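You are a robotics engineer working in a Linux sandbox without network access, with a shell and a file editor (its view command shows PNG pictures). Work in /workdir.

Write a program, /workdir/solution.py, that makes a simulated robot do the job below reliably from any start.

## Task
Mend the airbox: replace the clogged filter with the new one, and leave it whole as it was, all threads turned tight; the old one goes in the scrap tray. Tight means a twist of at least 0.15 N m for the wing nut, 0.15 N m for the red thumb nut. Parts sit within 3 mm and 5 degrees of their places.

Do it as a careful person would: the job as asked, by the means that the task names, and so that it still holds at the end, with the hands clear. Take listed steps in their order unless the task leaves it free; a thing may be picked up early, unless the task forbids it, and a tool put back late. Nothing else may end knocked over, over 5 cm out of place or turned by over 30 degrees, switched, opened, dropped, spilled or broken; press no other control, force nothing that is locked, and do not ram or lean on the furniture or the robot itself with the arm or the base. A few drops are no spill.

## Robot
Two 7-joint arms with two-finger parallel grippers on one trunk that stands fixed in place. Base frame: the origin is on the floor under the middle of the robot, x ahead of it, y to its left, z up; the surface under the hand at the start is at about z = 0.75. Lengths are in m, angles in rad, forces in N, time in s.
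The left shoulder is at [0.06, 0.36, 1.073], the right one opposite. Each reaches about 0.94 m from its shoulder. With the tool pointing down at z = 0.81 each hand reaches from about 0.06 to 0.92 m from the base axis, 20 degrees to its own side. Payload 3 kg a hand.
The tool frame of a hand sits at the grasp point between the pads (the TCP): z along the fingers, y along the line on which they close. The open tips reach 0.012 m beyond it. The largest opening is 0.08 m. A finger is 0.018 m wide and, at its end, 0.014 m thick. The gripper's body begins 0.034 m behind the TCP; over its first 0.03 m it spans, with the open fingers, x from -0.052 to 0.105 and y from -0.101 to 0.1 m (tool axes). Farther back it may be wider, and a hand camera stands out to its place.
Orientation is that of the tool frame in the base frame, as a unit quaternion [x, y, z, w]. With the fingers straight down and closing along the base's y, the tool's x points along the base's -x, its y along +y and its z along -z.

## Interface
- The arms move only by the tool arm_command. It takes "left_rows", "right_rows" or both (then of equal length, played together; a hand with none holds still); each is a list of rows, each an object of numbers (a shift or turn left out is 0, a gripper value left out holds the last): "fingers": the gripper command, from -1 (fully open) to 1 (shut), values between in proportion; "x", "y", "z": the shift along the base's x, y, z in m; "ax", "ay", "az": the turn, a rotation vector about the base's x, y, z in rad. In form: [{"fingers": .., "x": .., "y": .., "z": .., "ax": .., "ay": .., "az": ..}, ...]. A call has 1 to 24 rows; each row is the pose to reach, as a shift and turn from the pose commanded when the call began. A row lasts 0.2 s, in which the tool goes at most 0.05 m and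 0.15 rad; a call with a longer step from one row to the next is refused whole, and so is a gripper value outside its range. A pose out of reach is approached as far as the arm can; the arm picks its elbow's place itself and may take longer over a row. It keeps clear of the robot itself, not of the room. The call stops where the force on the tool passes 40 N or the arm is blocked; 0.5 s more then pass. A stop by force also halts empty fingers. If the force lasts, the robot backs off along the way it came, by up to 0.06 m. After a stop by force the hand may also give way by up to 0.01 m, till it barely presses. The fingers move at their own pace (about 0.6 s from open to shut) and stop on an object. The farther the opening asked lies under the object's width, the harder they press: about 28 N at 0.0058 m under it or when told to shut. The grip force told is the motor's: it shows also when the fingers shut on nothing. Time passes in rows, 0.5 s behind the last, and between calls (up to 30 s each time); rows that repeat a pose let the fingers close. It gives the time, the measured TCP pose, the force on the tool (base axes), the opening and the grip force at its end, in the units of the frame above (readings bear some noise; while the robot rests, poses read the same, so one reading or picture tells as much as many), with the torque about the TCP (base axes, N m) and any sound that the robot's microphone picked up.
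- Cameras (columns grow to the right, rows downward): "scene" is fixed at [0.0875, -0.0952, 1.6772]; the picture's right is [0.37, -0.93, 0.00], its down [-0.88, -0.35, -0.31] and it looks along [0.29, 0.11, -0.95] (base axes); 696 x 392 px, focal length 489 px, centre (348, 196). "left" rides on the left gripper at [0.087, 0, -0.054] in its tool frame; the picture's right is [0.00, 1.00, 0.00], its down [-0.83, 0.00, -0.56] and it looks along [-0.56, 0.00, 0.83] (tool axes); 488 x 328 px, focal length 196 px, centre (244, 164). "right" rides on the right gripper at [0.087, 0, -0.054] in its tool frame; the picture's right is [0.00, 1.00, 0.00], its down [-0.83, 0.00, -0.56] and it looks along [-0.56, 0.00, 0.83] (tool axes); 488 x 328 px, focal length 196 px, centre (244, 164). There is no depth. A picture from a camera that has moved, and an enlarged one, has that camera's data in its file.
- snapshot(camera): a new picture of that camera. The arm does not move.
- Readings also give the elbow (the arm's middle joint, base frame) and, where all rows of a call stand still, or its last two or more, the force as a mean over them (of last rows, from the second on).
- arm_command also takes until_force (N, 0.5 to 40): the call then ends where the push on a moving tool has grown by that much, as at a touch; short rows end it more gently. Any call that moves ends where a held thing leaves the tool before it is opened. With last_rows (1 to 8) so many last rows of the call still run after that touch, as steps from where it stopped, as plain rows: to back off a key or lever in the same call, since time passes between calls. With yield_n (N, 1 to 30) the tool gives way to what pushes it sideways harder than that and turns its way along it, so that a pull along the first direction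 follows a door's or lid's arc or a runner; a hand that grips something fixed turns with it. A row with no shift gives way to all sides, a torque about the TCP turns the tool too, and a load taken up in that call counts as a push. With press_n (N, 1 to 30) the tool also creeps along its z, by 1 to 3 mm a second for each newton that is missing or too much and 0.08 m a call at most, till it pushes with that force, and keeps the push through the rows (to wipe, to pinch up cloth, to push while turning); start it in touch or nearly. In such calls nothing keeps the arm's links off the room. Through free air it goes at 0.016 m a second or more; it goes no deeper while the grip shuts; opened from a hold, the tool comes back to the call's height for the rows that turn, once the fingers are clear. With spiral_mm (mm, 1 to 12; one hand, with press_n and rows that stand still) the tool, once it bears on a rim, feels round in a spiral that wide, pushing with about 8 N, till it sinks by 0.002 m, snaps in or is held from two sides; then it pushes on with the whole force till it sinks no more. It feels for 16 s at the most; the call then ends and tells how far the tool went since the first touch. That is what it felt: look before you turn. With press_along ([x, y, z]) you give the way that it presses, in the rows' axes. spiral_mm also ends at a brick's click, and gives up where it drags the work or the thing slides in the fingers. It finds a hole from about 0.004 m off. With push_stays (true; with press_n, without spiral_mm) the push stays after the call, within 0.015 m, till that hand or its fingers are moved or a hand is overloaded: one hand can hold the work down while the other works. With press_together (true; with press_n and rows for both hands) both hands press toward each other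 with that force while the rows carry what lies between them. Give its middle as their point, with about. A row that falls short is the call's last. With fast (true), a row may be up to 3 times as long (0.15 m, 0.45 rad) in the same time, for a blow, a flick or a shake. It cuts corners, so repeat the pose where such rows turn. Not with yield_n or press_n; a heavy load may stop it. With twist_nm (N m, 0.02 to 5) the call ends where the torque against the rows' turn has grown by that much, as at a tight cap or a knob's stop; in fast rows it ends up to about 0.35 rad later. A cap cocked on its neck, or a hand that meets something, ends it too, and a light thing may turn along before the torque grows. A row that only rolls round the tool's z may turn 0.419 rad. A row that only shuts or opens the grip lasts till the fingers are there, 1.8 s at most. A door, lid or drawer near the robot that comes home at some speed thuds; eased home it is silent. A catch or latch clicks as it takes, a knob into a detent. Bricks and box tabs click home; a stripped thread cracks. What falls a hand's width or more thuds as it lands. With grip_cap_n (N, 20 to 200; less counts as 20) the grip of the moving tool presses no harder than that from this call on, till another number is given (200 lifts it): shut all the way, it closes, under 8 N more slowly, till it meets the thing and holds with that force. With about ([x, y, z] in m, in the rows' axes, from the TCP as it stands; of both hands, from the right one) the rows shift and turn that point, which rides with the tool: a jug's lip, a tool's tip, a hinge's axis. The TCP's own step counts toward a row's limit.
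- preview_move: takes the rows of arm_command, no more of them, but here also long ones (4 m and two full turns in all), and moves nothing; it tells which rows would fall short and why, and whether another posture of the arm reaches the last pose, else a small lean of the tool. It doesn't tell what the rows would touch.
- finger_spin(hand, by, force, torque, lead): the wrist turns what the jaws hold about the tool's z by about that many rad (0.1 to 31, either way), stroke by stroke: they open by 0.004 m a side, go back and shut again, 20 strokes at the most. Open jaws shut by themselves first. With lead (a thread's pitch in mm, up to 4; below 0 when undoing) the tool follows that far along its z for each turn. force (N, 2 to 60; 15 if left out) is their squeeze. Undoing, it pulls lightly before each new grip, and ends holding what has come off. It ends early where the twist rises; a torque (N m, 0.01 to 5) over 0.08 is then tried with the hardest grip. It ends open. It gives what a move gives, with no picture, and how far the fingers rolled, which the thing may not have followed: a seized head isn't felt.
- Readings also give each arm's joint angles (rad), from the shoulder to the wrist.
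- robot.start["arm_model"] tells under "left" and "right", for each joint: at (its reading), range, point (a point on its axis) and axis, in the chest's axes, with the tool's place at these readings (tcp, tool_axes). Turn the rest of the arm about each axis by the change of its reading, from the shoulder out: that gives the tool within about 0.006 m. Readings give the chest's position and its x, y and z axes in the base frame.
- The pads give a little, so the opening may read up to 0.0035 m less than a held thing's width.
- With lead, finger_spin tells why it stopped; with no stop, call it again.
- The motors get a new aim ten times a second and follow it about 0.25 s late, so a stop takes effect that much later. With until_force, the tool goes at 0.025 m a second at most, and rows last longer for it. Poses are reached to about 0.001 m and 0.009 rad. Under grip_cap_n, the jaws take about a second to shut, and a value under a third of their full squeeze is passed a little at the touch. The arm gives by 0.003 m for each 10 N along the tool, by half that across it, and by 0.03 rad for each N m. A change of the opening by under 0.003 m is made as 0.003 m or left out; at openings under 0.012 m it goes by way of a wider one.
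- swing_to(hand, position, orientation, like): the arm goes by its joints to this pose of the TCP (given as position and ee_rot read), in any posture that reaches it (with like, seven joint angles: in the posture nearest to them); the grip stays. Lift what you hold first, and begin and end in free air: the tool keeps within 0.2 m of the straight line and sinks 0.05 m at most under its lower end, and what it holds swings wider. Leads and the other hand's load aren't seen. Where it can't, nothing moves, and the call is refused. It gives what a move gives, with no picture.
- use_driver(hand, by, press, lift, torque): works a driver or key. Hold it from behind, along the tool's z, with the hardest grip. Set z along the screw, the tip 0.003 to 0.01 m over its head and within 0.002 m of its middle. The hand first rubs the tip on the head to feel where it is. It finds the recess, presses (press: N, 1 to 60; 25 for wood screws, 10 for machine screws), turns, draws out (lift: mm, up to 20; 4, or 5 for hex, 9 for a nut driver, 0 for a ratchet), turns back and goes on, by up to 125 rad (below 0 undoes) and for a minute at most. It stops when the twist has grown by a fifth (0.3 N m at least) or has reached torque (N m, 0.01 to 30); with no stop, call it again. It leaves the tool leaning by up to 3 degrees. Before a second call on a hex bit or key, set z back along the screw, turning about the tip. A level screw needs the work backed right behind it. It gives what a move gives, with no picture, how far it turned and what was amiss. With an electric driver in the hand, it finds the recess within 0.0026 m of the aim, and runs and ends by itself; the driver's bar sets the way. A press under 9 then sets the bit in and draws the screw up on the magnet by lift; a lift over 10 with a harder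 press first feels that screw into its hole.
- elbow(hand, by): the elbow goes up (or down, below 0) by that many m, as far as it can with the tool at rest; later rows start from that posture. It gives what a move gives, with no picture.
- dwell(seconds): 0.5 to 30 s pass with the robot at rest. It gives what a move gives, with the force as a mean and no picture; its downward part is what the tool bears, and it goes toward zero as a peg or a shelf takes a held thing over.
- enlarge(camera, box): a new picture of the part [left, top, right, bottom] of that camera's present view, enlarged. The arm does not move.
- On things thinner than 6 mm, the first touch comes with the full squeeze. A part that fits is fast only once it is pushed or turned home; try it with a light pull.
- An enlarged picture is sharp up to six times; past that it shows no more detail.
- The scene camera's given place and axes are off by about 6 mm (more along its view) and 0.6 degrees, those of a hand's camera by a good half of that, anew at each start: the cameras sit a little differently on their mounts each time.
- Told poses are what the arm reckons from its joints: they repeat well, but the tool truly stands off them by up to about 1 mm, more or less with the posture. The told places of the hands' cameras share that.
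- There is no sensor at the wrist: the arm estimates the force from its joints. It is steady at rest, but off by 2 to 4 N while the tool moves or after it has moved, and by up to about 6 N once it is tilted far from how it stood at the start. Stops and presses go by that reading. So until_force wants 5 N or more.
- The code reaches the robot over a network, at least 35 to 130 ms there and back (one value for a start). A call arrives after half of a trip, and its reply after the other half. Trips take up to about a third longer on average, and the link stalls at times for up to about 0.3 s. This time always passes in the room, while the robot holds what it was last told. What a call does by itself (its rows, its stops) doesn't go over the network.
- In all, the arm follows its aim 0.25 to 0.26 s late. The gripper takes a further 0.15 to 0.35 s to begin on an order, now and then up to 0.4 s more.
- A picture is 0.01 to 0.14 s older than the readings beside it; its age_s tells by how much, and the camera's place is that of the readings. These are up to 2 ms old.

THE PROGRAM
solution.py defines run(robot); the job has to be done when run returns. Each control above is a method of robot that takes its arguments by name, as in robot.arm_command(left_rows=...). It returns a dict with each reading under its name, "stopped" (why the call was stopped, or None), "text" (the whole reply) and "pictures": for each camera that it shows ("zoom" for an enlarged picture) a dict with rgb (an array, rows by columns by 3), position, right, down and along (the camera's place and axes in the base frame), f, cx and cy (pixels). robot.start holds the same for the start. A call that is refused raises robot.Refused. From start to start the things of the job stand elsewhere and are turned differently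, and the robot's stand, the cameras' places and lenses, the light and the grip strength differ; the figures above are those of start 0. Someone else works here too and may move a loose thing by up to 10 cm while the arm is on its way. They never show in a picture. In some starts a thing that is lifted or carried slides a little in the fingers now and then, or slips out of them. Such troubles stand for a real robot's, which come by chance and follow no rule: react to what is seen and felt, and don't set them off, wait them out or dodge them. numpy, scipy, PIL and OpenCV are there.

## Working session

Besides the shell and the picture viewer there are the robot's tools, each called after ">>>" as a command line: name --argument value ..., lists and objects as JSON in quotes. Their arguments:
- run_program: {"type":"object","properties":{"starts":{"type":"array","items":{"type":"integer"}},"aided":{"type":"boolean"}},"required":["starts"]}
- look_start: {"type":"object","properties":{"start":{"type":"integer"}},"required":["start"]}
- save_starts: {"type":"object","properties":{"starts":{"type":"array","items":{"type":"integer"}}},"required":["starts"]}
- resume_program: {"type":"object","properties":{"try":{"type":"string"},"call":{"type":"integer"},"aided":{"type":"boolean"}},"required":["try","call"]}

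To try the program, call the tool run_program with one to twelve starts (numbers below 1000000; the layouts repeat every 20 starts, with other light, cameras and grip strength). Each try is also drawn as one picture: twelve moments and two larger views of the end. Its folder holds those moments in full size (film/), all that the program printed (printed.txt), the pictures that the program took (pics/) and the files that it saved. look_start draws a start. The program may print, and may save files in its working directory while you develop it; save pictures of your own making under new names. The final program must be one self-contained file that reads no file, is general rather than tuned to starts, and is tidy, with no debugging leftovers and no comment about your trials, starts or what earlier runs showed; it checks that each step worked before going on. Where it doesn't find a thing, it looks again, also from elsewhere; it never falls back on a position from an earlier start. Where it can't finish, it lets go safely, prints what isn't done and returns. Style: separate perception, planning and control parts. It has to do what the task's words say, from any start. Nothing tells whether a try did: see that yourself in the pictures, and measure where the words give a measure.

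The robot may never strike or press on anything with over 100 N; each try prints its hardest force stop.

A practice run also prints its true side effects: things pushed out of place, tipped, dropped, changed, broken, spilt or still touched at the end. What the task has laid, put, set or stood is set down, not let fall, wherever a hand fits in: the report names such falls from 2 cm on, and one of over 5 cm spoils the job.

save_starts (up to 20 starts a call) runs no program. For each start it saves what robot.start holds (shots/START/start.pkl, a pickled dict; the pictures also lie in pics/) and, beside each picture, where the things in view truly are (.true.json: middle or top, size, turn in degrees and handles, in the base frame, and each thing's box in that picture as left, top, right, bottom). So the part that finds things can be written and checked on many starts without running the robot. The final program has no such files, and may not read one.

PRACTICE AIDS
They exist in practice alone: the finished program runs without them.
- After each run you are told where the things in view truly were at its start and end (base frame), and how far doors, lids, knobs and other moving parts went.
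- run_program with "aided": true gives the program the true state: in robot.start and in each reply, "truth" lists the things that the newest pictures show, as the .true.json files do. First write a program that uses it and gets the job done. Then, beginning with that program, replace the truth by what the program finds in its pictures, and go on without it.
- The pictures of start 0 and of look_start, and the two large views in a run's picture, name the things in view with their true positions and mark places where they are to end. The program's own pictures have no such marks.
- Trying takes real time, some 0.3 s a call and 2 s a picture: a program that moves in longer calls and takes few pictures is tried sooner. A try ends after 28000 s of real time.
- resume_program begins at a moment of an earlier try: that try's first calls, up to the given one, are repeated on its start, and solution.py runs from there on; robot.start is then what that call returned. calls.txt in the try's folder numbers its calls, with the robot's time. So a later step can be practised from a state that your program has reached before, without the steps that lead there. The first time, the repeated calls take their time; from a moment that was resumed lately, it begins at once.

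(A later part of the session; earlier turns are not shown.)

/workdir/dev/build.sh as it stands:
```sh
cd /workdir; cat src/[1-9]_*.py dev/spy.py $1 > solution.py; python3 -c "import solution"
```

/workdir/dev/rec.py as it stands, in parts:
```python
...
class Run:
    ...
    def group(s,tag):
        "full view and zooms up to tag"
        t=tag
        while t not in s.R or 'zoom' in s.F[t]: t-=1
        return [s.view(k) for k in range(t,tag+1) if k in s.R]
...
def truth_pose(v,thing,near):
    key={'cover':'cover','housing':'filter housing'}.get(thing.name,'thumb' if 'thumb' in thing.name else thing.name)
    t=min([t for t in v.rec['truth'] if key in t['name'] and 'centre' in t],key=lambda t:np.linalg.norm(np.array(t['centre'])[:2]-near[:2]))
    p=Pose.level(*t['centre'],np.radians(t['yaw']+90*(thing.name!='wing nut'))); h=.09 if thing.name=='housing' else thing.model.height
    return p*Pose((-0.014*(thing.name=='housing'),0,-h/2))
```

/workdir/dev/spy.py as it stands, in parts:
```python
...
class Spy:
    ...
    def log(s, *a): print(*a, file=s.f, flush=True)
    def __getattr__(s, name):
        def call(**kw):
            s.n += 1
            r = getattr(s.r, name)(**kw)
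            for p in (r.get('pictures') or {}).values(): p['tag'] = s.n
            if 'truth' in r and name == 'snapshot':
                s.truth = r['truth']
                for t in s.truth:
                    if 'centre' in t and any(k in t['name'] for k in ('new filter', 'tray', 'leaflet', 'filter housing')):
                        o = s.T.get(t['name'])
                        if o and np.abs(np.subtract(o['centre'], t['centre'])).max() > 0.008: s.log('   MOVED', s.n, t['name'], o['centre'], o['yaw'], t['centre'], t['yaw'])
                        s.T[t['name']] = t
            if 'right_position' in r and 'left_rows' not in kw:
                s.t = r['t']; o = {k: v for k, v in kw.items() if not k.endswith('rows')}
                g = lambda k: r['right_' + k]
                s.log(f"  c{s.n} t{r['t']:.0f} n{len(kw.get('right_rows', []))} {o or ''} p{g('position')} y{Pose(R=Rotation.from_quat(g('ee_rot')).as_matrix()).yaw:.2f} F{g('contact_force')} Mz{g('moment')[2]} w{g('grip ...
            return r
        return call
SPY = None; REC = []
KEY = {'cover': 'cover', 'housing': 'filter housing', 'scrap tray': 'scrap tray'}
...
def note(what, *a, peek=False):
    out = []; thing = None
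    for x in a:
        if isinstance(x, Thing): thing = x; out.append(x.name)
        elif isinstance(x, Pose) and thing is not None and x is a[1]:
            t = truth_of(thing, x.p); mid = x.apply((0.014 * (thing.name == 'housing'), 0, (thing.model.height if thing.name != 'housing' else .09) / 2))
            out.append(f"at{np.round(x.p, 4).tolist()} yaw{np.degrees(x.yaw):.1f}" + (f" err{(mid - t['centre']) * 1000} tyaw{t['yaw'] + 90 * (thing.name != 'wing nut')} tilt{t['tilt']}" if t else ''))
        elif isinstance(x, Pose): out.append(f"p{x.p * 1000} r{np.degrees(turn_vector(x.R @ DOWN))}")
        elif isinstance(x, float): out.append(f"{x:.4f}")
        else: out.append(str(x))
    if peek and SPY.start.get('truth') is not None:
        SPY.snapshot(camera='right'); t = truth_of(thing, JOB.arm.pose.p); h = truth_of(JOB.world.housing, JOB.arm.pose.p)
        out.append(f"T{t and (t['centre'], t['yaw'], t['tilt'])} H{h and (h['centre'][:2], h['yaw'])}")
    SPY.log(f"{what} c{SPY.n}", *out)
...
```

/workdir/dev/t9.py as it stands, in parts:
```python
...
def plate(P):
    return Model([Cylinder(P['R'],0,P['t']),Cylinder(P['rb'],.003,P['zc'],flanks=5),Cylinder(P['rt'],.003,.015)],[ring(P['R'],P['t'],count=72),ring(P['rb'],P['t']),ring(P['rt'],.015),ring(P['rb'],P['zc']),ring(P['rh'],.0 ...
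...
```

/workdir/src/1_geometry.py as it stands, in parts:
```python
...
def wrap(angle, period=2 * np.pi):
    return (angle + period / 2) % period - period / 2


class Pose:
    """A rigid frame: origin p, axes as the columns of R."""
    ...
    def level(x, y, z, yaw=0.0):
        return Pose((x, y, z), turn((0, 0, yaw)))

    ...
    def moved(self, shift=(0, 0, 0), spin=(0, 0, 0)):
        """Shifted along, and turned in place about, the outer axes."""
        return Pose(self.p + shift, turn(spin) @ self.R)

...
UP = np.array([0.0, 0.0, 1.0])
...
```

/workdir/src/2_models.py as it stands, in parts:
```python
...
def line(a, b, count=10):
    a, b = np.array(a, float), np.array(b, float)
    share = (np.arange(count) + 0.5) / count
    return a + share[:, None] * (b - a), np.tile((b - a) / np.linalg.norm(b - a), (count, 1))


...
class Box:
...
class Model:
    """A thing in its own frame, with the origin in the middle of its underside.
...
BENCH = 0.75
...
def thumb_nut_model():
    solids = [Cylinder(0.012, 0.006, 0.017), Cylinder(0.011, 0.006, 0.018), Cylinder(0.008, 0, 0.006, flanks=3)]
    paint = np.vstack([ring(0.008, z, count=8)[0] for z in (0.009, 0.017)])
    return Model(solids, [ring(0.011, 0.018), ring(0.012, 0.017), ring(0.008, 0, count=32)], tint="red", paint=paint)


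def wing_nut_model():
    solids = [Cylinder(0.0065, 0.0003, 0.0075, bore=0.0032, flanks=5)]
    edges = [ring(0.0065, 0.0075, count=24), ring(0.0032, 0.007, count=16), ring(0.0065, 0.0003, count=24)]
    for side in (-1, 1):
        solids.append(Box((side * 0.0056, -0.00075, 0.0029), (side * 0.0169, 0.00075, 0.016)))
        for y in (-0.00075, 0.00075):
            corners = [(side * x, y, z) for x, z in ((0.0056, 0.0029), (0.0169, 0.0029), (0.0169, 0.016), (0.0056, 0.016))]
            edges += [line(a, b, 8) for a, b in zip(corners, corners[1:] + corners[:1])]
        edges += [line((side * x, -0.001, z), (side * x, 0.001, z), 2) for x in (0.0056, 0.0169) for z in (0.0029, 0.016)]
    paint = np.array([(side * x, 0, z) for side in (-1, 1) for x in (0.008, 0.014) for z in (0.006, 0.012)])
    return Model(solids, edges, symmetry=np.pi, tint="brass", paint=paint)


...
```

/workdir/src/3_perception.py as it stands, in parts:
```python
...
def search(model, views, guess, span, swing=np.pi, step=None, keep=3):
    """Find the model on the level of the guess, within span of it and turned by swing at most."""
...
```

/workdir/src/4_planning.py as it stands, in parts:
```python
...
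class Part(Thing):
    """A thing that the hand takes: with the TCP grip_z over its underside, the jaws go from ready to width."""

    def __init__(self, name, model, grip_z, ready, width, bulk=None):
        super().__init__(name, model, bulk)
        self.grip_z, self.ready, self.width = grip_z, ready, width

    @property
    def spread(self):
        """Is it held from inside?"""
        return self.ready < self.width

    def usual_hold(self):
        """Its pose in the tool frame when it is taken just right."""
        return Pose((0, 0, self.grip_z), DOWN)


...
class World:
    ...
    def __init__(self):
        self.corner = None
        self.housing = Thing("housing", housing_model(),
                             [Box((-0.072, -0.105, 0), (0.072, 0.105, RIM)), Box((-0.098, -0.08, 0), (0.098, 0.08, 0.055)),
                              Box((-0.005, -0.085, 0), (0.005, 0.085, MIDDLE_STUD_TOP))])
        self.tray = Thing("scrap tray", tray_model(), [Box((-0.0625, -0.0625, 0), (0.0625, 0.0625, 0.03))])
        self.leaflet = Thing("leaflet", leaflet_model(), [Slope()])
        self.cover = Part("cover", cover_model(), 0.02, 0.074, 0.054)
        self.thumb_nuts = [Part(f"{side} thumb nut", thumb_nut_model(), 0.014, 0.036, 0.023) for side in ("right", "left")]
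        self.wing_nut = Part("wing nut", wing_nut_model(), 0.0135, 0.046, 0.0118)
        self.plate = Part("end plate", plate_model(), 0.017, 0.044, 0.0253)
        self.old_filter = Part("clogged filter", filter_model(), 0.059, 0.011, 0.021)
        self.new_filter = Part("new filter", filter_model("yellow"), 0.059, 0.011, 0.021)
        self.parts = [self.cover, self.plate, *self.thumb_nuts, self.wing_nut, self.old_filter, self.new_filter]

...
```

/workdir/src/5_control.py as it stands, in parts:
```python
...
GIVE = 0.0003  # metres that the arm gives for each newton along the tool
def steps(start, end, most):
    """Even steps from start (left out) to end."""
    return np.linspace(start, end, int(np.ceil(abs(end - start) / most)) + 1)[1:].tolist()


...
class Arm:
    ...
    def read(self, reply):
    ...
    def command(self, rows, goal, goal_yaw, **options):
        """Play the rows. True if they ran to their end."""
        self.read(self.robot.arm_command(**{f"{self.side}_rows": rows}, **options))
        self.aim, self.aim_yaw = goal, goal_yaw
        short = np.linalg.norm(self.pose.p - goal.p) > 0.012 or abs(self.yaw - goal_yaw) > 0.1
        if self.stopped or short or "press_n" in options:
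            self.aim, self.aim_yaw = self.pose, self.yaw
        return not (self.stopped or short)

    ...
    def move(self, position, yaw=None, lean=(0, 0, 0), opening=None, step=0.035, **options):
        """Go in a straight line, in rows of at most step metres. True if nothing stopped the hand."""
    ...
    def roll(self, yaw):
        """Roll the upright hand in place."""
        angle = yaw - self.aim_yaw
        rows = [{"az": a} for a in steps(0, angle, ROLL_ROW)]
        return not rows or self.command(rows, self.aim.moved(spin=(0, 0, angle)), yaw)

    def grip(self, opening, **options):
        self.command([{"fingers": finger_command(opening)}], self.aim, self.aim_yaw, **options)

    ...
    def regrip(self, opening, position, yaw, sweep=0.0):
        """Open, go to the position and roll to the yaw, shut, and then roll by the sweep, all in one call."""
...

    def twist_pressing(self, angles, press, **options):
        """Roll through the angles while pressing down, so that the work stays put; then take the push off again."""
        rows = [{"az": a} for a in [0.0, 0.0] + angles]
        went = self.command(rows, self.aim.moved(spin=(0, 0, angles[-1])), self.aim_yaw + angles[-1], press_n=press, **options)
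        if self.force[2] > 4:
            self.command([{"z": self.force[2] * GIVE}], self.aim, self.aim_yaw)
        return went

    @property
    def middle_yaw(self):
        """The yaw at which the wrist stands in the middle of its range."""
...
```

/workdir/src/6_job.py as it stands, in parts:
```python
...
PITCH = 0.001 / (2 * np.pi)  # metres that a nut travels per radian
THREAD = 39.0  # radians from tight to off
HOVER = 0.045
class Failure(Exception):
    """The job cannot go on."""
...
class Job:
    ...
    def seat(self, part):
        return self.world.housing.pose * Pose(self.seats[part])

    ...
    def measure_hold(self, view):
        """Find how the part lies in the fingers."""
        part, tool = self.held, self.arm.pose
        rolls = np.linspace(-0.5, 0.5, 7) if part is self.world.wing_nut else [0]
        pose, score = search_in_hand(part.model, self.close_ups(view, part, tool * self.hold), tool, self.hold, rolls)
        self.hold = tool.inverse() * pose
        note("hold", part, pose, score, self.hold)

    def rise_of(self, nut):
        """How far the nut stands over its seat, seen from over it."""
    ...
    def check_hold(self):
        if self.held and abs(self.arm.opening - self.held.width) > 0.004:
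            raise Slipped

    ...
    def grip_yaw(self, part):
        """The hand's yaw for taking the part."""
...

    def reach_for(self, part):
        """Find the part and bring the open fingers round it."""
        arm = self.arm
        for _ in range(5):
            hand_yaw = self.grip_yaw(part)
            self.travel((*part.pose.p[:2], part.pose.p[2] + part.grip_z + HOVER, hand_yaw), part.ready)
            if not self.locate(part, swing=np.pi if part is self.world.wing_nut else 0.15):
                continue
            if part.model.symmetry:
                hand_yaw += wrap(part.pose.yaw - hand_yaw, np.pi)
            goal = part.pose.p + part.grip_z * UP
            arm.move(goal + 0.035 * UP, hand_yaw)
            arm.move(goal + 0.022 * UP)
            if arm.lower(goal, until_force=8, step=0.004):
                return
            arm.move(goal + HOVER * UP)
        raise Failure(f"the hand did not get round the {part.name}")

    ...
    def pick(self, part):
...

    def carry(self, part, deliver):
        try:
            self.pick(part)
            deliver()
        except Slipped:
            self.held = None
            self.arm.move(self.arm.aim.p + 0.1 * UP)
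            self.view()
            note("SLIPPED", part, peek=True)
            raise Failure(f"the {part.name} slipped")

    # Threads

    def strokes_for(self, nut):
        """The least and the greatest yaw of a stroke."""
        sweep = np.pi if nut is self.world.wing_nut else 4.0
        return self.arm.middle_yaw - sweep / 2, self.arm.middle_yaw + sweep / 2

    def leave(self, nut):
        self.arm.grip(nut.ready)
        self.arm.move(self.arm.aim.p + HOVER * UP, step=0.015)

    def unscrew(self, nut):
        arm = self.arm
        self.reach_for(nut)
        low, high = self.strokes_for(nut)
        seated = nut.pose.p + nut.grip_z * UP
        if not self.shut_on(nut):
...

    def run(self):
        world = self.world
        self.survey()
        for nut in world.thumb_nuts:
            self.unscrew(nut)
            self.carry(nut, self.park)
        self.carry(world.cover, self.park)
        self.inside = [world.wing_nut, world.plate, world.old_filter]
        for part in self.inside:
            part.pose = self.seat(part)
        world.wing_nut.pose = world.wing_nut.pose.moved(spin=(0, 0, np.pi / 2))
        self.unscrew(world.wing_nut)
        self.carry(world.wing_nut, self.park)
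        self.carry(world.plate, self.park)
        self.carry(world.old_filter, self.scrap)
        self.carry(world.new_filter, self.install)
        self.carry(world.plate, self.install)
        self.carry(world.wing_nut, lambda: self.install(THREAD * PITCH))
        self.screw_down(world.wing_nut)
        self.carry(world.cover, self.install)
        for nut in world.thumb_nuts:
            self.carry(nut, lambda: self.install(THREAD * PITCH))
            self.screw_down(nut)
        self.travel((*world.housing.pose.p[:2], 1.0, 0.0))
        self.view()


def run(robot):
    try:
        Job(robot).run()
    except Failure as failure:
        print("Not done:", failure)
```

```bash
cd /workdir
python3 - <<'E'
s=open('src/2_models.py').read()
a=s.index("        solids.append(Box((side * 0.0056"); b=s.index("    return Model(solids, edges, symmetry=np.pi, tint=\"brass\"")
s=s[:a]+'''        solids.append(Box((-0.00075, side * 0.0056, 0.0029), (0.00075, side * 0.0169, 0.016)))
        for x in (-0.00075, 0.00075):
            corners = [(x, side * y, z) for y, z in ((0.0056, 0.0029), (0.0169, 0.0029), (0.0169, 0.016), (0.0056, 0.016))]
            edges += [line(a, b, 8) for a, b in zip(corners, corners[1:] + corners[:1])]
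    paint = np.array([(0, side * y, z) for side in (-1, 1) for y in (0.008, 0.014) for z in (0.006, 0.012)])
'''+s[b:]
open('src/2_models.py','w').write(s)

s=open('src/4_planning.py').read()
s=s.replace('wing_nut_model(), 0.0135, 0.046, 0.0118)','wing_nut_model(), 0.0155, 0.046, 0.0333)').replace('thumb_nut_model(), 0.014,','thumb_nut_model(), 0.016,')
open('src/4_planning.py','w').write(s)

s=open('src/5_control.py').read()
s=s.replace('if self.stopped or short or "press_n" in options:','if self.stopped or short:')
a=s.index('    def twist_pressing'); b=s.index('    @property\n    def middle_yaw')
s=s[:a]+'''    def twist_pressing(self, angles, press, **options):
        """Roll through the angles while leaning on the work, so that it stays put; then take the push off again."""
        self.move(self.aim.p - press * GIVE * UP, step=0.002)
        went = self.command([{"az": a} for a in angles], self.aim.moved(spin=(0, 0, angles[-1])),
                            self.aim_yaw + angles[-1], **options)
        if went:
            self.move(np.r_[self.aim.p[:2], self.pose.p[2]])
        return went

'''+s[b:]
open('src/5_control.py','w').write(s)

s=open('src/6_job.py').read()
s=s.replace('''        if self.held and abs(self.arm.opening - self.held.width) > 0.004:
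            raise Slipped''','''        part, arm = self.held, self.arm
        if part and (abs(arm.opening - part.width) > 0.004 or (arm.squeeze < 10 and not part.spread)):
            raise Slipped''')
s=s.replace("rolls = np.linspace(-0.5, 0.5, 7) if part is self.world.wing_nut else [0]","rolls = (-0.15, 0, 0.15) if part is self.world.wing_nut else [0]")
s=s.replace("        world.wing_nut.pose = world.wing_nut.pose.moved(spin=(0, 0, np.pi / 2))\n","")
s=s.replace("def reach_for(self, part):","def reach_for(self, part, roll=0.0):").replace("arm.move(goal + 0.035 * UP, hand_yaw)","arm.roll(hand_yaw + roll)\n            arm.move(goal + 0.035 * UP)")
a=s.index('    def strokes_for'); b=s.index('    def run(self)')
s=s[:a]+'''    def stroke_for(self, nut, way):
        """The hand's yaws at the start and the end of the next stroke; way is 1 to undo, -1 to do up."""
        arm = self.arm
        if nut is not self.world.wing_nut:
            return arm.middle_yaw - 2 * way, arm.middle_yaw + 2 * way
        start = arm.middle_yaw - 0.8 * way
        return start + wrap(arm.aim_yaw - start, np.pi), arm.middle_yaw + way * np.pi / 2

    def leave(self, nut):
        """Let go of the nut and look at it from over it. Gives its rise."""
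        arm = self.arm
        arm.grip(nut.ready)
        arm.move(arm.aim.p + HOVER * UP, step=0.015)
        if nut is self.world.wing_nut:
            nut.pose = Pose.level(*nut.pose.p, arm.aim_yaw + np.pi / 2)
        arm.roll(self.grip_yaw(nut))
        return self.rise_of(nut)

    def unscrew(self, nut):
        arm = self.arm
        self.reach_for(nut, np.pi / 2 * (nut is self.world.wing_nut))
        seated, turned = nut.pose.p + nut.grip_z * UP, 0.0
        start, end = self.stroke_for(nut, 1)
        arm.regrip(nut.ready, seated, start)
        note("before", nut, peek=True)
        arm.twist_pressing(steps(0, 0.8, 0.08) + steps(0.8, end - start, 0.3), 22)
        turned = arm.yaw - start
        note("broken", nut, turned, peek=True)
        while turned < THREAD + 3:
            start, end = self.stroke_for(nut, 1)
            if not arm.regrip(nut.ready, seated + min(turned + 2, THREAD) * PITCH * UP, start, end - start):
                raise Failure("stroke stopped")
            turned += end - start
        if self.leave(nut) < 0.004:
            raise Failure(f"the {nut.name} does not come loose")

    def screw_down(self, nut):
        arm = self.arm
        self.reach_for(nut, np.pi / 2 * (nut is self.world.wing_nut))
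        loose, turned = nut.pose.p + nut.grip_z * UP, 0.0
        while turned < THREAD + 12:
            start, end = self.stroke_for(nut, -1)
            position = loose - min(turned + 2, THREAD) * PITCH * UP
            if 4 < turned < THREAD - 8 + end - start:
                if not arm.regrip(nut.ready, position, start, end - start):
                    raise Failure("stroke stopped")
                turned += start - end
                continue
            arm.regrip(nut.ready, position, start)
            end = max(end, start - 3.4)
            if turned <= 4:
                arm.twist_pressing(steps(0, end - start, 0.25), 6)
            elif not arm.twist_pressing(steps(0, end - start, 0.145), 20, twist_nm=0.3):
                turned += start - arm.yaw
                note("stop", nut, turned, peek=True)
                advances = []
                while len(advances) < 2 or max(advances[-2:]) > 0.04:
                    start = arm.yaw
                    free = arm.twist_pressing(steps(0, -0.44, 0.02), 22, twist_nm=0.4)
                    advances.append(start - arm.yaw)
                    note("last", nut, start - arm.yaw, peek=True)
                    turned += start - arm.yaw
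                    start = arm.yaw
                    if free:
                        break
                else:
                    break
            turned += start - arm.yaw
        note("done", nut, turned, peek=True)
        self.leave(nut)

'''+s[b:]
a=s.index('    def carry(self'); b=s.index('    # Threads')
s=s[:a]+'''    def carry(self, part, deliver):
        for _ in range(4):
            try:
                self.pick(part)
                return deliver()
            except Slipped:
                self.recover(part)

    def recover(self, part):
        arm, world = self.arm, self.world
        where = arm.pose.p
        self.held = None
        arm.grip(part.ready)
        arm.move(np.r_[where[:2], 0.97])
        view = self.view()
        note("SLIPPED", part, where, peek=True)
        guess = Pose.level(*where[:2], BENCH, arm.yaw)
        found = [search(part.model, [view], guess, 0.13), search(part.model, [view], self.seat(part), 0.01)]
        pose, score = max(found, key=lambda f: f[1])
        note("found", part, pose, score)
        if score < 0.45:
            raise Failure(f"the {part.name} slipped")
        part.pose = pose
        if pose.p[2] > BENCH + 0.001:
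            self.inside.append(part)

'''+s[b:]
open('src/6_job.py','w').write(s)
for f,(x,y) in {'dev/spy.py':("t['yaw'] + 90 * (thing.name != 'wing nut')}","t['yaw'] + 90}"),'dev/rec.py':("+90*(thing.name!='wing nut'))","+90)")}.items():
    s=open(f).read(); open(f,'w').write(s.replace(x,y))
s=open('dev/spy.py').read()
s=s.replace("(r['stopped'] or '')[:45]","short(r['stopped'])").replace("SPY = None; REC","""def short(t):
    import re
    return 'STOP ' + re.sub(r'stopped in |\\(right hand\\)|the | on tool', '', t)[:60] if t else ''
SPY = None; REC""").replace("('new filter', 'tray', 'leaflet', 'filter housing')","('tray', 'leaflet', 'filter housing')")
open('dev/spy.py','w').write(s)
E
sh dev/build.sh
```

```text
(no output)
```

>>> run_program --starts '[0,4,5,7,12,13,14,15,16,17,18,19]' --aided true

```text
start 0: the program ran to its end; ended at 1015 s after 589 calls; force stops 0; side effects: none; picture: runs/015_start0/film.png
truly, at the start (base frame, m): air filter housing middle [0.377, -0.069, 0.795], turned -103.0 degrees; new filter middle [0.349, -0.277, 0.779], turned -87.0 degrees; housing cover middle [0.364, -0.065, 0.836], turned -103.0 degrees; red thumb nut middle [0.382, 0.012, 0.833], turned -103.0 degrees; red thumb nut middle [0.345, -0.143, 0.833], turned -103.0 degrees; scrap tray top [0.348, 0.138, 0.754], turned -95.0 degrees; scrap tray middle [0.348, 0.138, 0.765], turned -95.0 degrees; airbox leaflet middle [0.647, -0.074, 0.883], turned -96.0 degrees
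truly, at the end (base frame, m): air filter housing middle [0.38, -0.073, 0.795], turned -120.0 degrees; housing cover middle [0.368, -0.065, 0.836], turned -120.0 degrees; red thumb nut middle [0.408, 0.003, 0.833], turned -144.0 degrees; red thumb nut middle [0.327, -0.135, 0.833], turned -111.0 degrees; clogged filter middle [0.347, 0.138, 0.783], turned -97.0 degrees; scrap tray top [0.349, 0.138, 0.754], turned -95.0 degrees; scrap tray middle [0.349, 0.138, 0.765], turned -95.0 degrees; airbox leaflet middle [0.647, -0.074, 0.883], turned -96.0 degrees
cpu 33

start 4: the program ran to its end; ended at 1023 s after 571 calls; force stops 0; side effects: none; picture: runs/015_start4/film.png
truly, at the start (base frame, m): air filter housing middle [0.531, 0.0, 0.795], turned -102.0 degrees; new filter middle [0.561, -0.269, 0.779], turned 127.0 degrees; housing cover middle [0.517, 0.003, 0.836], turned -102.0 degrees; red thumb nut middle [0.534, 0.081, 0.833], turned -102.0 degrees; red thumb nut middle [0.5, -0.075, 0.833], turned -102.0 degrees; scrap tray top [0.535, 0.227, 0.754], turned -123.0 degrees; scrap tray middle [0.535, 0.227, 0.765], turned -123.0 degrees; airbox leaflet middle [0.816, -0.068, 0.883], turned -85.0 degrees
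truly, at the end (base frame, m): air filter housing middle [0.532, 0.005, 0.795], turned -91.0 degrees; housing cover middle [0.519, 0.005, 0.836], turned -92.0 degrees; red thumb nut middle [0.52, 0.085, 0.833], turned -110.0 degrees; red thumb nut middle [0.516, -0.075, 0.833], turned -110.0 degrees; clogged filter middle [0.535, 0.227, 0.783], turned -77.0 degrees; scrap tray top [0.535, 0.227, 0.754], turned -123.0 degrees; scrap tray middle [0.535, 0.227, 0.765], turned -123.0 degrees; airbox leaflet middle [0.816, -0.068, 0.883], turned -85.0 degrees
cpu 30

start 5: the program ran to its end; ended at 955 s after 550 calls; force stops 0; side effects: none; picture: runs/015_start5/film.png
truly, at the start (base frame, m): air filter housing middle [0.486, -0.03, 0.795], turned -93.0 degrees; new filter middle [0.572, -0.237, 0.779], turned -133.0 degrees; housing cover middle [0.472, -0.03, 0.836], turned -93.0 degrees; red thumb nut middle [0.476, 0.05, 0.833], turned -93.0 degrees; red thumb nut middle [0.468, -0.11, 0.833], turned -93.0 degrees; scrap tray top [0.502, 0.164, 0.754], turned -84.0 degrees; airbox leaflet middle [0.701, 0.099, 0.883], turned -93.0 degrees; scrap tray middle [0.502, 0.164, 0.765], turned -84.0 degrees
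truly, at the end (base frame, m): air filter housing middle [0.526, -0.028, 0.795], turned -112.0 degrees; new filter middle [0.512, -0.023, 0.783], turned -126.0 degrees; housing cover middle [0.513, -0.023, 0.836], turned -112.0 degrees; red thumb nut middle [0.437, 0.285, 0.759], turned -115.0 degrees; red thumb nut middle [0.483, -0.097, 0.833], turned -1.0 degrees; clogged filter middle [0.506, 0.165, 0.783], turned -79.0 degrees; scrap tray top [0.502, 0.165, 0.754], turned -85.0 degrees; scrap tray middle [0.502, 0.165, 0.765], turned -85.0 degrees; airbox leaflet middle [0.714, 0.099, 0.883], turned -91.0 degrees
Not done: the right thumb nut is not on its stud
cpu 28

start 7: the program ran to its end; ended at 962 s after 557 calls; force stops 0; side effects: none; picture: runs/015_start7/film.png
truly, at the start (base frame, m): air filter housing middle [0.445, -0.007, 0.795], turned -70.0 degrees; new filter middle [0.383, -0.252, 0.779], turned 170.0 degrees; housing cover middle [0.431, -0.012, 0.836], turned -70.0 degrees; red thumb nut middle [0.405, 0.064, 0.833], turned -70.0 degrees; red thumb nut middle [0.458, -0.087, 0.833], turned -70.0 degrees; scrap tray top [0.474, 0.258, 0.754], turned -92.0 degrees; scrap tray middle [0.474, 0.258, 0.765], turned -92.0 degrees; airbox leaflet middle [0.689, 0.117, 0.883], turned -92.0 degrees
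truly, at the end (base frame, m): air filter housing middle [0.443, -0.005, 0.795], turned -60.0 degrees; housing cover middle [0.431, -0.012, 0.836], turned -60.0 degrees; red thumb nut middle [0.391, 0.057, 0.833], turned -85.0 degrees; red thumb nut middle [0.471, -0.081, 0.833], turned -51.0 degrees; clogged filter middle [0.477, 0.26, 0.783], turned -92.0 degrees; scrap tray top [0.474, 0.258, 0.754], turned -93.0 degrees; airbox leaflet middle [0.689, 0.117, 0.883], turned -92.0 degrees; scrap tray middle [0.474, 0.258, 0.765], turned -93.0 degrees
cpu 28

start 12: the program ran to its end; ended at 1172 s after 668 calls; force stops 0; side effects: none; picture: runs/015_start12/film.png
truly, at the start (base frame, m): air filter housing middle [0.5, -0.082, 0.795], turned -125.0 degrees; new filter middle [0.504, -0.382, 0.779], turned 117.0 degrees; housing cover middle [0.488, -0.074, 0.836], turned -125.0 degrees; red thumb nut middle [0.533, -0.008, 0.833], turned -125.0 degrees; red thumb nut middle [0.443, -0.14, 0.833], turned -125.0 degrees; scrap tray top [0.497, 0.166, 0.754], turned -121.0 degrees; airbox leaflet middle [0.769, 0.023, 0.883], turned -90.0 degrees; scrap tray middle [0.497, 0.166, 0.765], turned -121.0 degrees
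truly, at the end (base frame, m): air filter housing middle [0.495, -0.08, 0.795], turned -133.0 degrees; housing cover middle [0.486, -0.07, 0.836], turned -133.0 degrees; red thumb nut middle [0.539, -0.011, 0.833], turned -100.0 degrees; red thumb nut middle [0.431, -0.129, 0.833], turned 29.0 degrees; clogged filter middle [0.497, 0.166, 0.783], turned -89.0 degrees; scrap tray top [0.497, 0.166, 0.754], turned -121.0 degrees; airbox leaflet middle [0.769, 0.023, 0.883], turned -90.0 degrees; scrap tray middle [0.497, 0.166, 0.765], turned -121.0 degrees
cpu 32

start 13: the program ran to its end; ended at 441 s after 255 calls; force stops 0; side effects: none; picture: runs/015_start13/film.png
truly, at the start (base frame, m): air filter housing middle [0.515, -0.159, 0.795], turned -91.0 degrees; new filter middle [0.565, -0.421, 0.779], turned 129.0 degrees; housing cover middle [0.501, -0.159, 0.836], turned -91.0 degrees; red thumb nut middle [0.502, -0.079, 0.833], turned -91.0 degrees; red thumb nut middle [0.5, -0.239, 0.833], turned -91.0 degrees; scrap tray top [0.482, 0.077, 0.754], turned -84.0 degrees; scrap tray middle [0.482, 0.077, 0.765], turned -84.0 degrees; airbox leaflet middle [0.797, -0.189, 0.883], turned -88.0 degrees
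truly, at the end (base frame, m): air filter housing middle [0.501, -0.155, 0.795], turned -73.0 degrees; new filter middle [0.565, -0.421, 0.779], turned 129.0 degrees; filter end plate middle [0.663, 0.078, 0.757], turned -100.0 degrees; housing cover middle [0.423, -0.4, 0.766], turned -90.0 degrees; red thumb nut middle [0.592, 0.068, 0.759], turned -90.0 degrees; clogged filter middle [0.488, -0.159, 0.783], turned -72.0 degrees; scrap tray middle [0.482, 0.077, 0.765], turned -84.0 degrees; airbox leaflet middle [0.797, -0.189, 0.883], turned -88.0 degrees
Not done: the hand did not get round the clogged filter
cpu 15

start 14: the program ran to its end; ended at 502 s after 291 calls; force stops 0; side effects: none; picture: runs/015_start14/film.png
truly, at the start (base frame, m): air filter housing middle [0.45, -0.116, 0.795], turned -76.0 degrees; new filter middle [0.361, -0.352, 0.779], turned 61.0 degrees; housing cover middle [0.436, -0.12, 0.836], turned -76.0 degrees; red thumb nut middle [0.417, -0.042, 0.833], turned -76.0 degrees; red thumb nut middle [0.456, -0.197, 0.833], turned -76.0 degrees; scrap tray top [0.408, 0.143, 0.754], turned -101.0 degrees; scrap tray middle [0.408, 0.143, 0.765], turned -101.0 degrees; airbox leaflet middle [0.695, -0.077, 0.883], turned -87.0 degrees
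truly, at the end (base frame, m): air filter housing middle [0.438, -0.113, 0.795], turned -63.0 degrees; new filter middle [0.361, -0.352, 0.779], turned 61.0 degrees; housing cover middle [0.529, -0.358, 0.766], turned -60.0 degrees; wing nut middle [0.538, 0.108, 0.758], turned 88.0 degrees; red thumb nut middle [0.348, -0.55, 0.759], turned -66.0 degrees; red thumb nut middle [0.506, 0.119, 0.759], turned -87.0 degrees; clogged filter middle [0.425, -0.12, 0.783], turned -61.0 degrees; scrap tray top [0.408, 0.143, 0.754], turned -101.0 degrees; airbox leaflet middle [0.695, -0.077, 0.883], turned -87.0 degrees; scrap tray middle [0.408, 0.143, 0.765], turned -101.0 degrees
Not done: the hand did not get round the clogged filter
cpu 15

start 15: the program ran to its end; ended at 960 s after 534 calls; force stops 0; side effects: none; picture: runs/015_start15/film.png
truly, at the start (base frame, m): air filter housing middle [0.521, -0.105, 0.795], turned -102.0 degrees; new filter middle [0.588, -0.399, 0.779], turned -149.0 degrees; housing cover middle [0.507, -0.102, 0.836], turned -102.0 degrees; red thumb nut middle [0.523, -0.024, 0.833], turned -102.0 degrees; red thumb nut middle [0.491, -0.181, 0.833], turned -102.0 degrees; scrap tray top [0.517, 0.111, 0.754], turned -109.0 degrees; scrap tray middle [0.517, 0.111, 0.765], turned -109.0 degrees; airbox leaflet middle [0.819, -0.091, 0.883], turned -105.0 degrees
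truly, at the end (base frame, m): air filter housing middle [0.525, -0.102, 0.795], turned -99.0 degrees; new filter middle [0.511, -0.1, 0.783], turned -153.0 degrees; housing cover middle [0.512, -0.099, 0.836], turned -100.0 degrees; red thumb nut middle [0.524, -0.02, 0.833], turned -49.0 degrees; red thumb nut middle [0.498, -0.178, 0.833], turned 67.0 degrees; clogged filter middle [0.513, 0.111, 0.783], turned -97.0 degrees; scrap tray top [0.517, 0.111, 0.754], turned -109.0 degrees; scrap tray middle [0.517, 0.111, 0.765], turned -109.0 degrees; airbox leaflet middle [0.819, -0.091, 0.883], turned -105.0 degrees
cpu 27

start 16: the program ran to its end; ended at 1076 s after 595 calls; force stops 0; side effects: none; picture: runs/015_start16/film.png
truly, at the start (base frame, m): air filter housing middle [0.49, -0.044, 0.795], turned -93.0 degrees; new filter middle [0.447, -0.278, 0.779], turned 117.0 degrees; housing cover middle [0.476, -0.043, 0.836], turned -93.0 degrees; red thumb nut middle [0.481, 0.036, 0.833], turned -93.0 degrees; red thumb nut middle [0.471, -0.123, 0.833], turned -93.0 degrees; scrap tray top [0.487, 0.181, 0.754], turned -99.0 degrees; airbox leaflet middle [0.712, -0.055, 0.883], turned -94.0 degrees; scrap tray middle [0.487, 0.181, 0.765], turned -99.0 degrees
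truly, at the end (base frame, m): air filter housing middle [0.494, -0.041, 0.795], turned -89.0 degrees; housing cover middle [0.48, -0.041, 0.836], turned -90.0 degrees; red thumb nut middle [0.479, 0.039, 0.833], turned -84.0 degrees; red thumb nut middle [0.481, -0.121, 0.833], turned -106.0 degrees; clogged filter middle [0.482, 0.181, 0.783], turned -95.0 degrees; scrap tray top [0.487, 0.181, 0.754], turned -99.0 degrees; airbox leaflet middle [0.712, -0.055, 0.883], turned -94.0 degrees; scrap tray middle [0.487, 0.181, 0.765], turned -99.0 degrees
cpu 30

start 17: the program ran to its end; ended at 1020 s after 578 calls; force stops 1, the hardest at 40 N; side effects: none; picture: runs/015_start17/film.png
truly, at the start (base frame, m): air filter housing middle [0.399, 0.022, 0.795], turned -94.0 degrees; new filter middle [0.427, -0.254, 0.779], turned -159.0 degrees; housing cover middle [0.385, 0.023, 0.836], turned -94.0 degrees; red thumb nut middle [0.391, 0.103, 0.833], turned -94.0 degrees; red thumb nut middle [0.379, -0.057, 0.833], turned -94.0 degrees; scrap tray top [0.311, 0.214, 0.754], turned -89.0 degrees; airbox leaflet middle [0.661, 0.019, 0.883], turned -100.0 degrees; scrap tray middle [0.311, 0.214, 0.765], turned -89.0 degrees
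truly, at the end (base frame, m): air filter housing middle [0.389, 0.018, 0.795], turned -110.0 degrees; housing cover middle [0.375, 0.023, 0.836], turned -110.0 degrees; red thumb nut middle [0.403, 0.098, 0.833], turned -135.0 degrees; red thumb nut middle [0.349, -0.053, 0.833], turned -174.0 degrees; clogged filter middle [0.311, 0.215, 0.783], turned -90.0 degrees; scrap tray top [0.311, 0.214, 0.754], turned -89.0 degrees; scrap tray middle [0.311, 0.214, 0.765], turned -89.0 degrees; airbox leaflet middle [0.661, 0.019, 0.883], turned -100.0 degrees
cpu 32

start 18: the program ran to its end; ended at 665 s after 382 calls; force stops 0; side effects: none; picture: runs/015_start18/film.png
truly, at the start (base frame, m): air filter housing middle [0.462, -0.004, 0.795], turned -93.0 degrees; new filter middle [0.447, -0.265, 0.779], turned 42.0 degrees; housing cover middle [0.448, -0.004, 0.836], turned -93.0 degrees; red thumb nut middle [0.452, 0.076, 0.833], turned -93.0 degrees; red thumb nut middle [0.443, -0.083, 0.833], turned -93.0 degrees; scrap tray top [0.503, 0.276, 0.754], turned -105.0 degrees; scrap tray middle [0.503, 0.276, 0.765], turned -105.0 degrees; airbox leaflet middle [0.717, -0.009, 0.883], turned -94.0 degrees
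truly, at the end (base frame, m): air filter housing middle [0.466, -0.006, 0.795], turned -98.0 degrees; new filter middle [0.452, -0.005, 0.783], turned 32.0 degrees; filter end plate middle [0.452, -0.005, 0.819], turned -96.0 degrees; housing cover middle [0.376, -0.471, 0.766], turned -92.0 degrees; wing nut middle [0.452, -0.004, 0.835], turned -142.0 degrees; red thumb nut middle [0.554, -0.227, 0.759], turned -22.0 degrees; red thumb nut middle [0.326, -0.239, 0.759], turned -86.0 degrees; clogged filter middle [0.507, 0.276, 0.783], turned -90.0 degrees; scrap tray top [0.503, 0.276, 0.754], turned -105.0 degrees
Not done: no safe way for the hand
cpu 24

start 19: the program ran to its end; ended at 995 s after 578 calls; force stops 0; side effects: none; picture: runs/015_start19/film.png
truly, at the start (base frame, m): air filter housing middle [0.473, -0.176, 0.795], turned -88.0 degrees; new filter middle [0.404, -0.419, 0.779], turned -12.0 degrees; housing cover middle [0.459, -0.176, 0.836], turned -88.0 degrees; red thumb nut middle [0.456, -0.096, 0.833], turned -88.0 degrees; red thumb nut middle [0.462, -0.256, 0.833], turned -88.0 degrees; scrap tray top [0.506, 0.044, 0.754], turned -64.0 degrees; scrap tray middle [0.506, 0.044, 0.765], turned -64.0 degrees
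truly, at the end (base frame, m): air filter housing middle [0.475, -0.177, 0.795], turned -92.0 degrees; new filter middle [0.461, -0.176, 0.783], turned -14.0 degrees; housing cover middle [0.461, -0.177, 0.836], turned -92.0 degrees; red thumb nut middle [0.463, -0.097, 0.833], turned -145.0 degrees; red thumb nut middle [0.458, -0.257, 0.833], turned -78.0 degrees; clogged filter middle [0.507, 0.044, 0.783], turned -90.0 degrees; scrap tray top [0.506, 0.044, 0.754], turned -64.0 degrees; scrap tray middle [0.506, 0.044, 0.765], turned -64.0 degrees; airbox leaflet middle [0.776, -0.109, 0.883], turned -104.0 degrees
cpu 30
```

```bash
cd /workdir && cat > dev/sum.py <<'E'
import sys,glob,re
for d in sorted(glob.glob(f'runs/{sys.argv[1]}_start*'),key=lambda d:int(d.split('start')[1])):
    L=open(d+'/log.txt').read().splitlines(); o=[]
    for l in L:
        w=l.split()
        if not w: continue
        name=''.join(x[0] for x in w[2:4])
        if w[0] in('SLIPPED','found','MOVED') or 'Error' in l: o.append('\n    '+l.strip()[:150]+'\n    ')
        elif w[0]=='sight' and float(w[-1])<.45: o.append(f'low:{name}{w[1]}={w[-1][:4]}')
        elif w[0]=='hold':
            s=float(re.search(r' ([-\d.]+) p\[',l).group(1))
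            if s<.55: o.append(f'lowhold:{name}{w[1]}={s:.2f}')
        elif w[0]=='fit' and float(re.search(r' (-?0\.\d{4}) ',l).group(1))>.002: o.append(f'miss:{name}{w[1]}')
        elif w[0]=='done': o.append(f'{name}={float(re.search(r" (-?[0-9.]+)( T|$)",l).group(1)):.1f}')
        elif 'passed' in l or 'blocked' in l: o.append('HARD'+w[0])
    print(d.split('_')[1],' '.join(o))
E
python3 dev/sum.py 015; for s in 0 5 7 13 14 17; do echo == $s; grep -E '^(before|broken|rise|stop|done)' runs/015_start$s/log.txt | sed -E 's/ thumb nut| nut//; s/T\(.*\) H/H/; s/at\[.*tilt[0-9]+//' | awk '{printf "%s; ", $0} END {print ""}' | sed -E 's/H\(\[[^]]*\], /H/g; s/ c[0-9]+//g' | cut -c1-700; done
```

```text
start0 miss:wnc302 wn=39.9 low:hac409=0.11 rt=38.2 lt=38.5
start4 low:nfc234=0.13 wn=38.8 
    SLIPPED c376 cover [ 0.51 -0.41  0.88] T([0.51, -0.407, 0.766], -30.0, 0) H([0.53, 0.002], -89.0)
     
    found c376 cover at[0.5106, -0.4058, 0.75] yaw60.4 err[0.57 1.21 0.  ] tyaw60.0 tilt0 0.7444
     miss:rtc420 rt=38.5 lt=38.7
start5 lowhold:cfc230=0.50 miss:nfc254 wn=39.0 miss:c0c389 miss:rtc425 
    MOVED 529 air filter housing [0.463, -0.027, 0.795] -68.0 [0.522, -0.029, 0.795] -110.0
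     
    MOVED 529 airbox leaflet [0.701, 0.099, 0.883] -93.0 [0.709, 0.099, 0.883] -92.0
     rt=43.1
start7 wn=38.9 miss:c0c374 miss:rtc410 rt=38.7 lt=38.3
start12 miss:nfc251 miss:nfc264 miss:nfc277 wn=39.3 rt=39.4 lt=41.0
start13 
start14 
start15 wn=39.1 rt=38.3 lt=38.3
start16 wn=39.1 miss:rtc409 miss:rtc420 miss:rtc431 rt=38.9 lt=39.2
start17 HARDc186 wn=39.4 low:hac377=0.32 miss:c0c391 rt=38.4 
    MOVED 563 air filter housing [0.4, 0.016, 0.795] -102.0 [0.389, 0.018, 0.795] -110.0
     lt=40.9
start18 miss:wnc302 wn=39.0 low:cac379=0.17
start19 wn=39.2 rt=38.1 miss:ltc503 lt=38.4
== 0
before right H-103.0); broken right 3.9982 H-103.0); rise right  0.8173 0.0059; before left H-103.0); broken left 4.0007 H-103.0); rise left  0.7798 0.0062; before wing H-102.0); broken wing 2.0423 H-102.0); rise wing  0.7983 0.0057; stop wing 38.6680 H-101.0); stop wing 39.7879 H-115.0); done wing 39.9298 H-119.0); rise wing  0.6880 -0.0007; stop right 34.7616 H-120.0); stop right 35.9816 H-120.0); stop right 38.0439 H-120.0); done right 38.1946 H-120.0); rise right  0.8124 -0.0000; stop left 32.2250 H-119.0); stop left 38.0576 H-120.0); done left 38.4816 H-120.0); rise left  0.8043 -0.0001; 
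== 5
before right H-93.0); broken right 4.0006 H-93.0); rise right  0.7073 0.0062; before left H-93.0); broken left 4.0019 H-93.0); rise left  0.6299 0.0063; before wing H-92.0); broken wing 1.9144 H-92.0); rise wing  0.7746 0.0061; stop wing 38.9656 H-84.0); done wing 39.0126 H-84.0); rise wing  0.7314 -0.0002; stop right 37.8809 H-84.0); stop right 38.8119 H-81.0); stop right 39.4134 H-76.0); stop right 39.9073 H-72.0); stop right 40.8222 H-68.0); stop right 42.9388 H-110.0); done right 43.1222 H-112.0); rise right  0.3144 0.0043; 
== 7
before right H-71.0); broken right 3.9979 H-70.0); rise right  0.7735 0.0061; before left H-70.0); broken left 3.9999 H-70.0); rise left  0.7497 0.0064; before wing H-69.0); broken wing 1.5702 H-69.0); rise wing  0.7999 0.0068; stop wing 38.8876 H-63.0); done wing 38.9181 H-64.0); rise wing  0.7821 0.0006; stop right 38.5382 H-61.0); done right 38.7441 H-62.0); rise right  0.7644 0.0005; stop left 37.9353 H-60.0); done left 38.2963 H-60.0); rise left  0.7943 0.0004; 
== 13
before right H-92.0); broken right 3.9986 H-94.0); rise right  0.8179 0.0061; before left H-91.0); broken left 3.9961 H-88.0); rise left  0.8077 0.0058; before wing H-86.0); broken wing 1.7427 H-86.0); rise wing  0.7976 0.0056; 
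== 14
before right H-77.0); broken right 3.9991 H-78.0); rise right  0.7648 0.0063; before left H-77.0); broken left 3.9958 H-74.0); rise left  0.6689 0.0063; before wing H-72.0); broken wing 1.5677 H-72.0); rise wing  0.7845 0.0062; 
== 17
before right H-94.0); broken right 3.9991 H-94.0); rise right  0.7845 0.0061; before left H-94.0); broken left 3.9971 H-94.0); rise left  0.7575 0.0061; before wing H-94.0); broken wing 1.2839 H-94.0); rise wing  0.7425 0.0067; stop wing 38.5314 H-103.0); done wing 39.3505 H-108.0); rise wing  0.7668 0.0008; stop right 38.3659 H-108.0); done right 38.3704 H-108.0); rise right  0.8021 0.0002; stop left 38.0027 H-108.0); stop left 38.4961 H-105.0); stop left 39.2063 H-105.0); stop left 39.7721 H-102.0); stop left 40.8666 H-110.0); done left 40.9229 H-110.0); rise left  0.7723 0.0000; 
```

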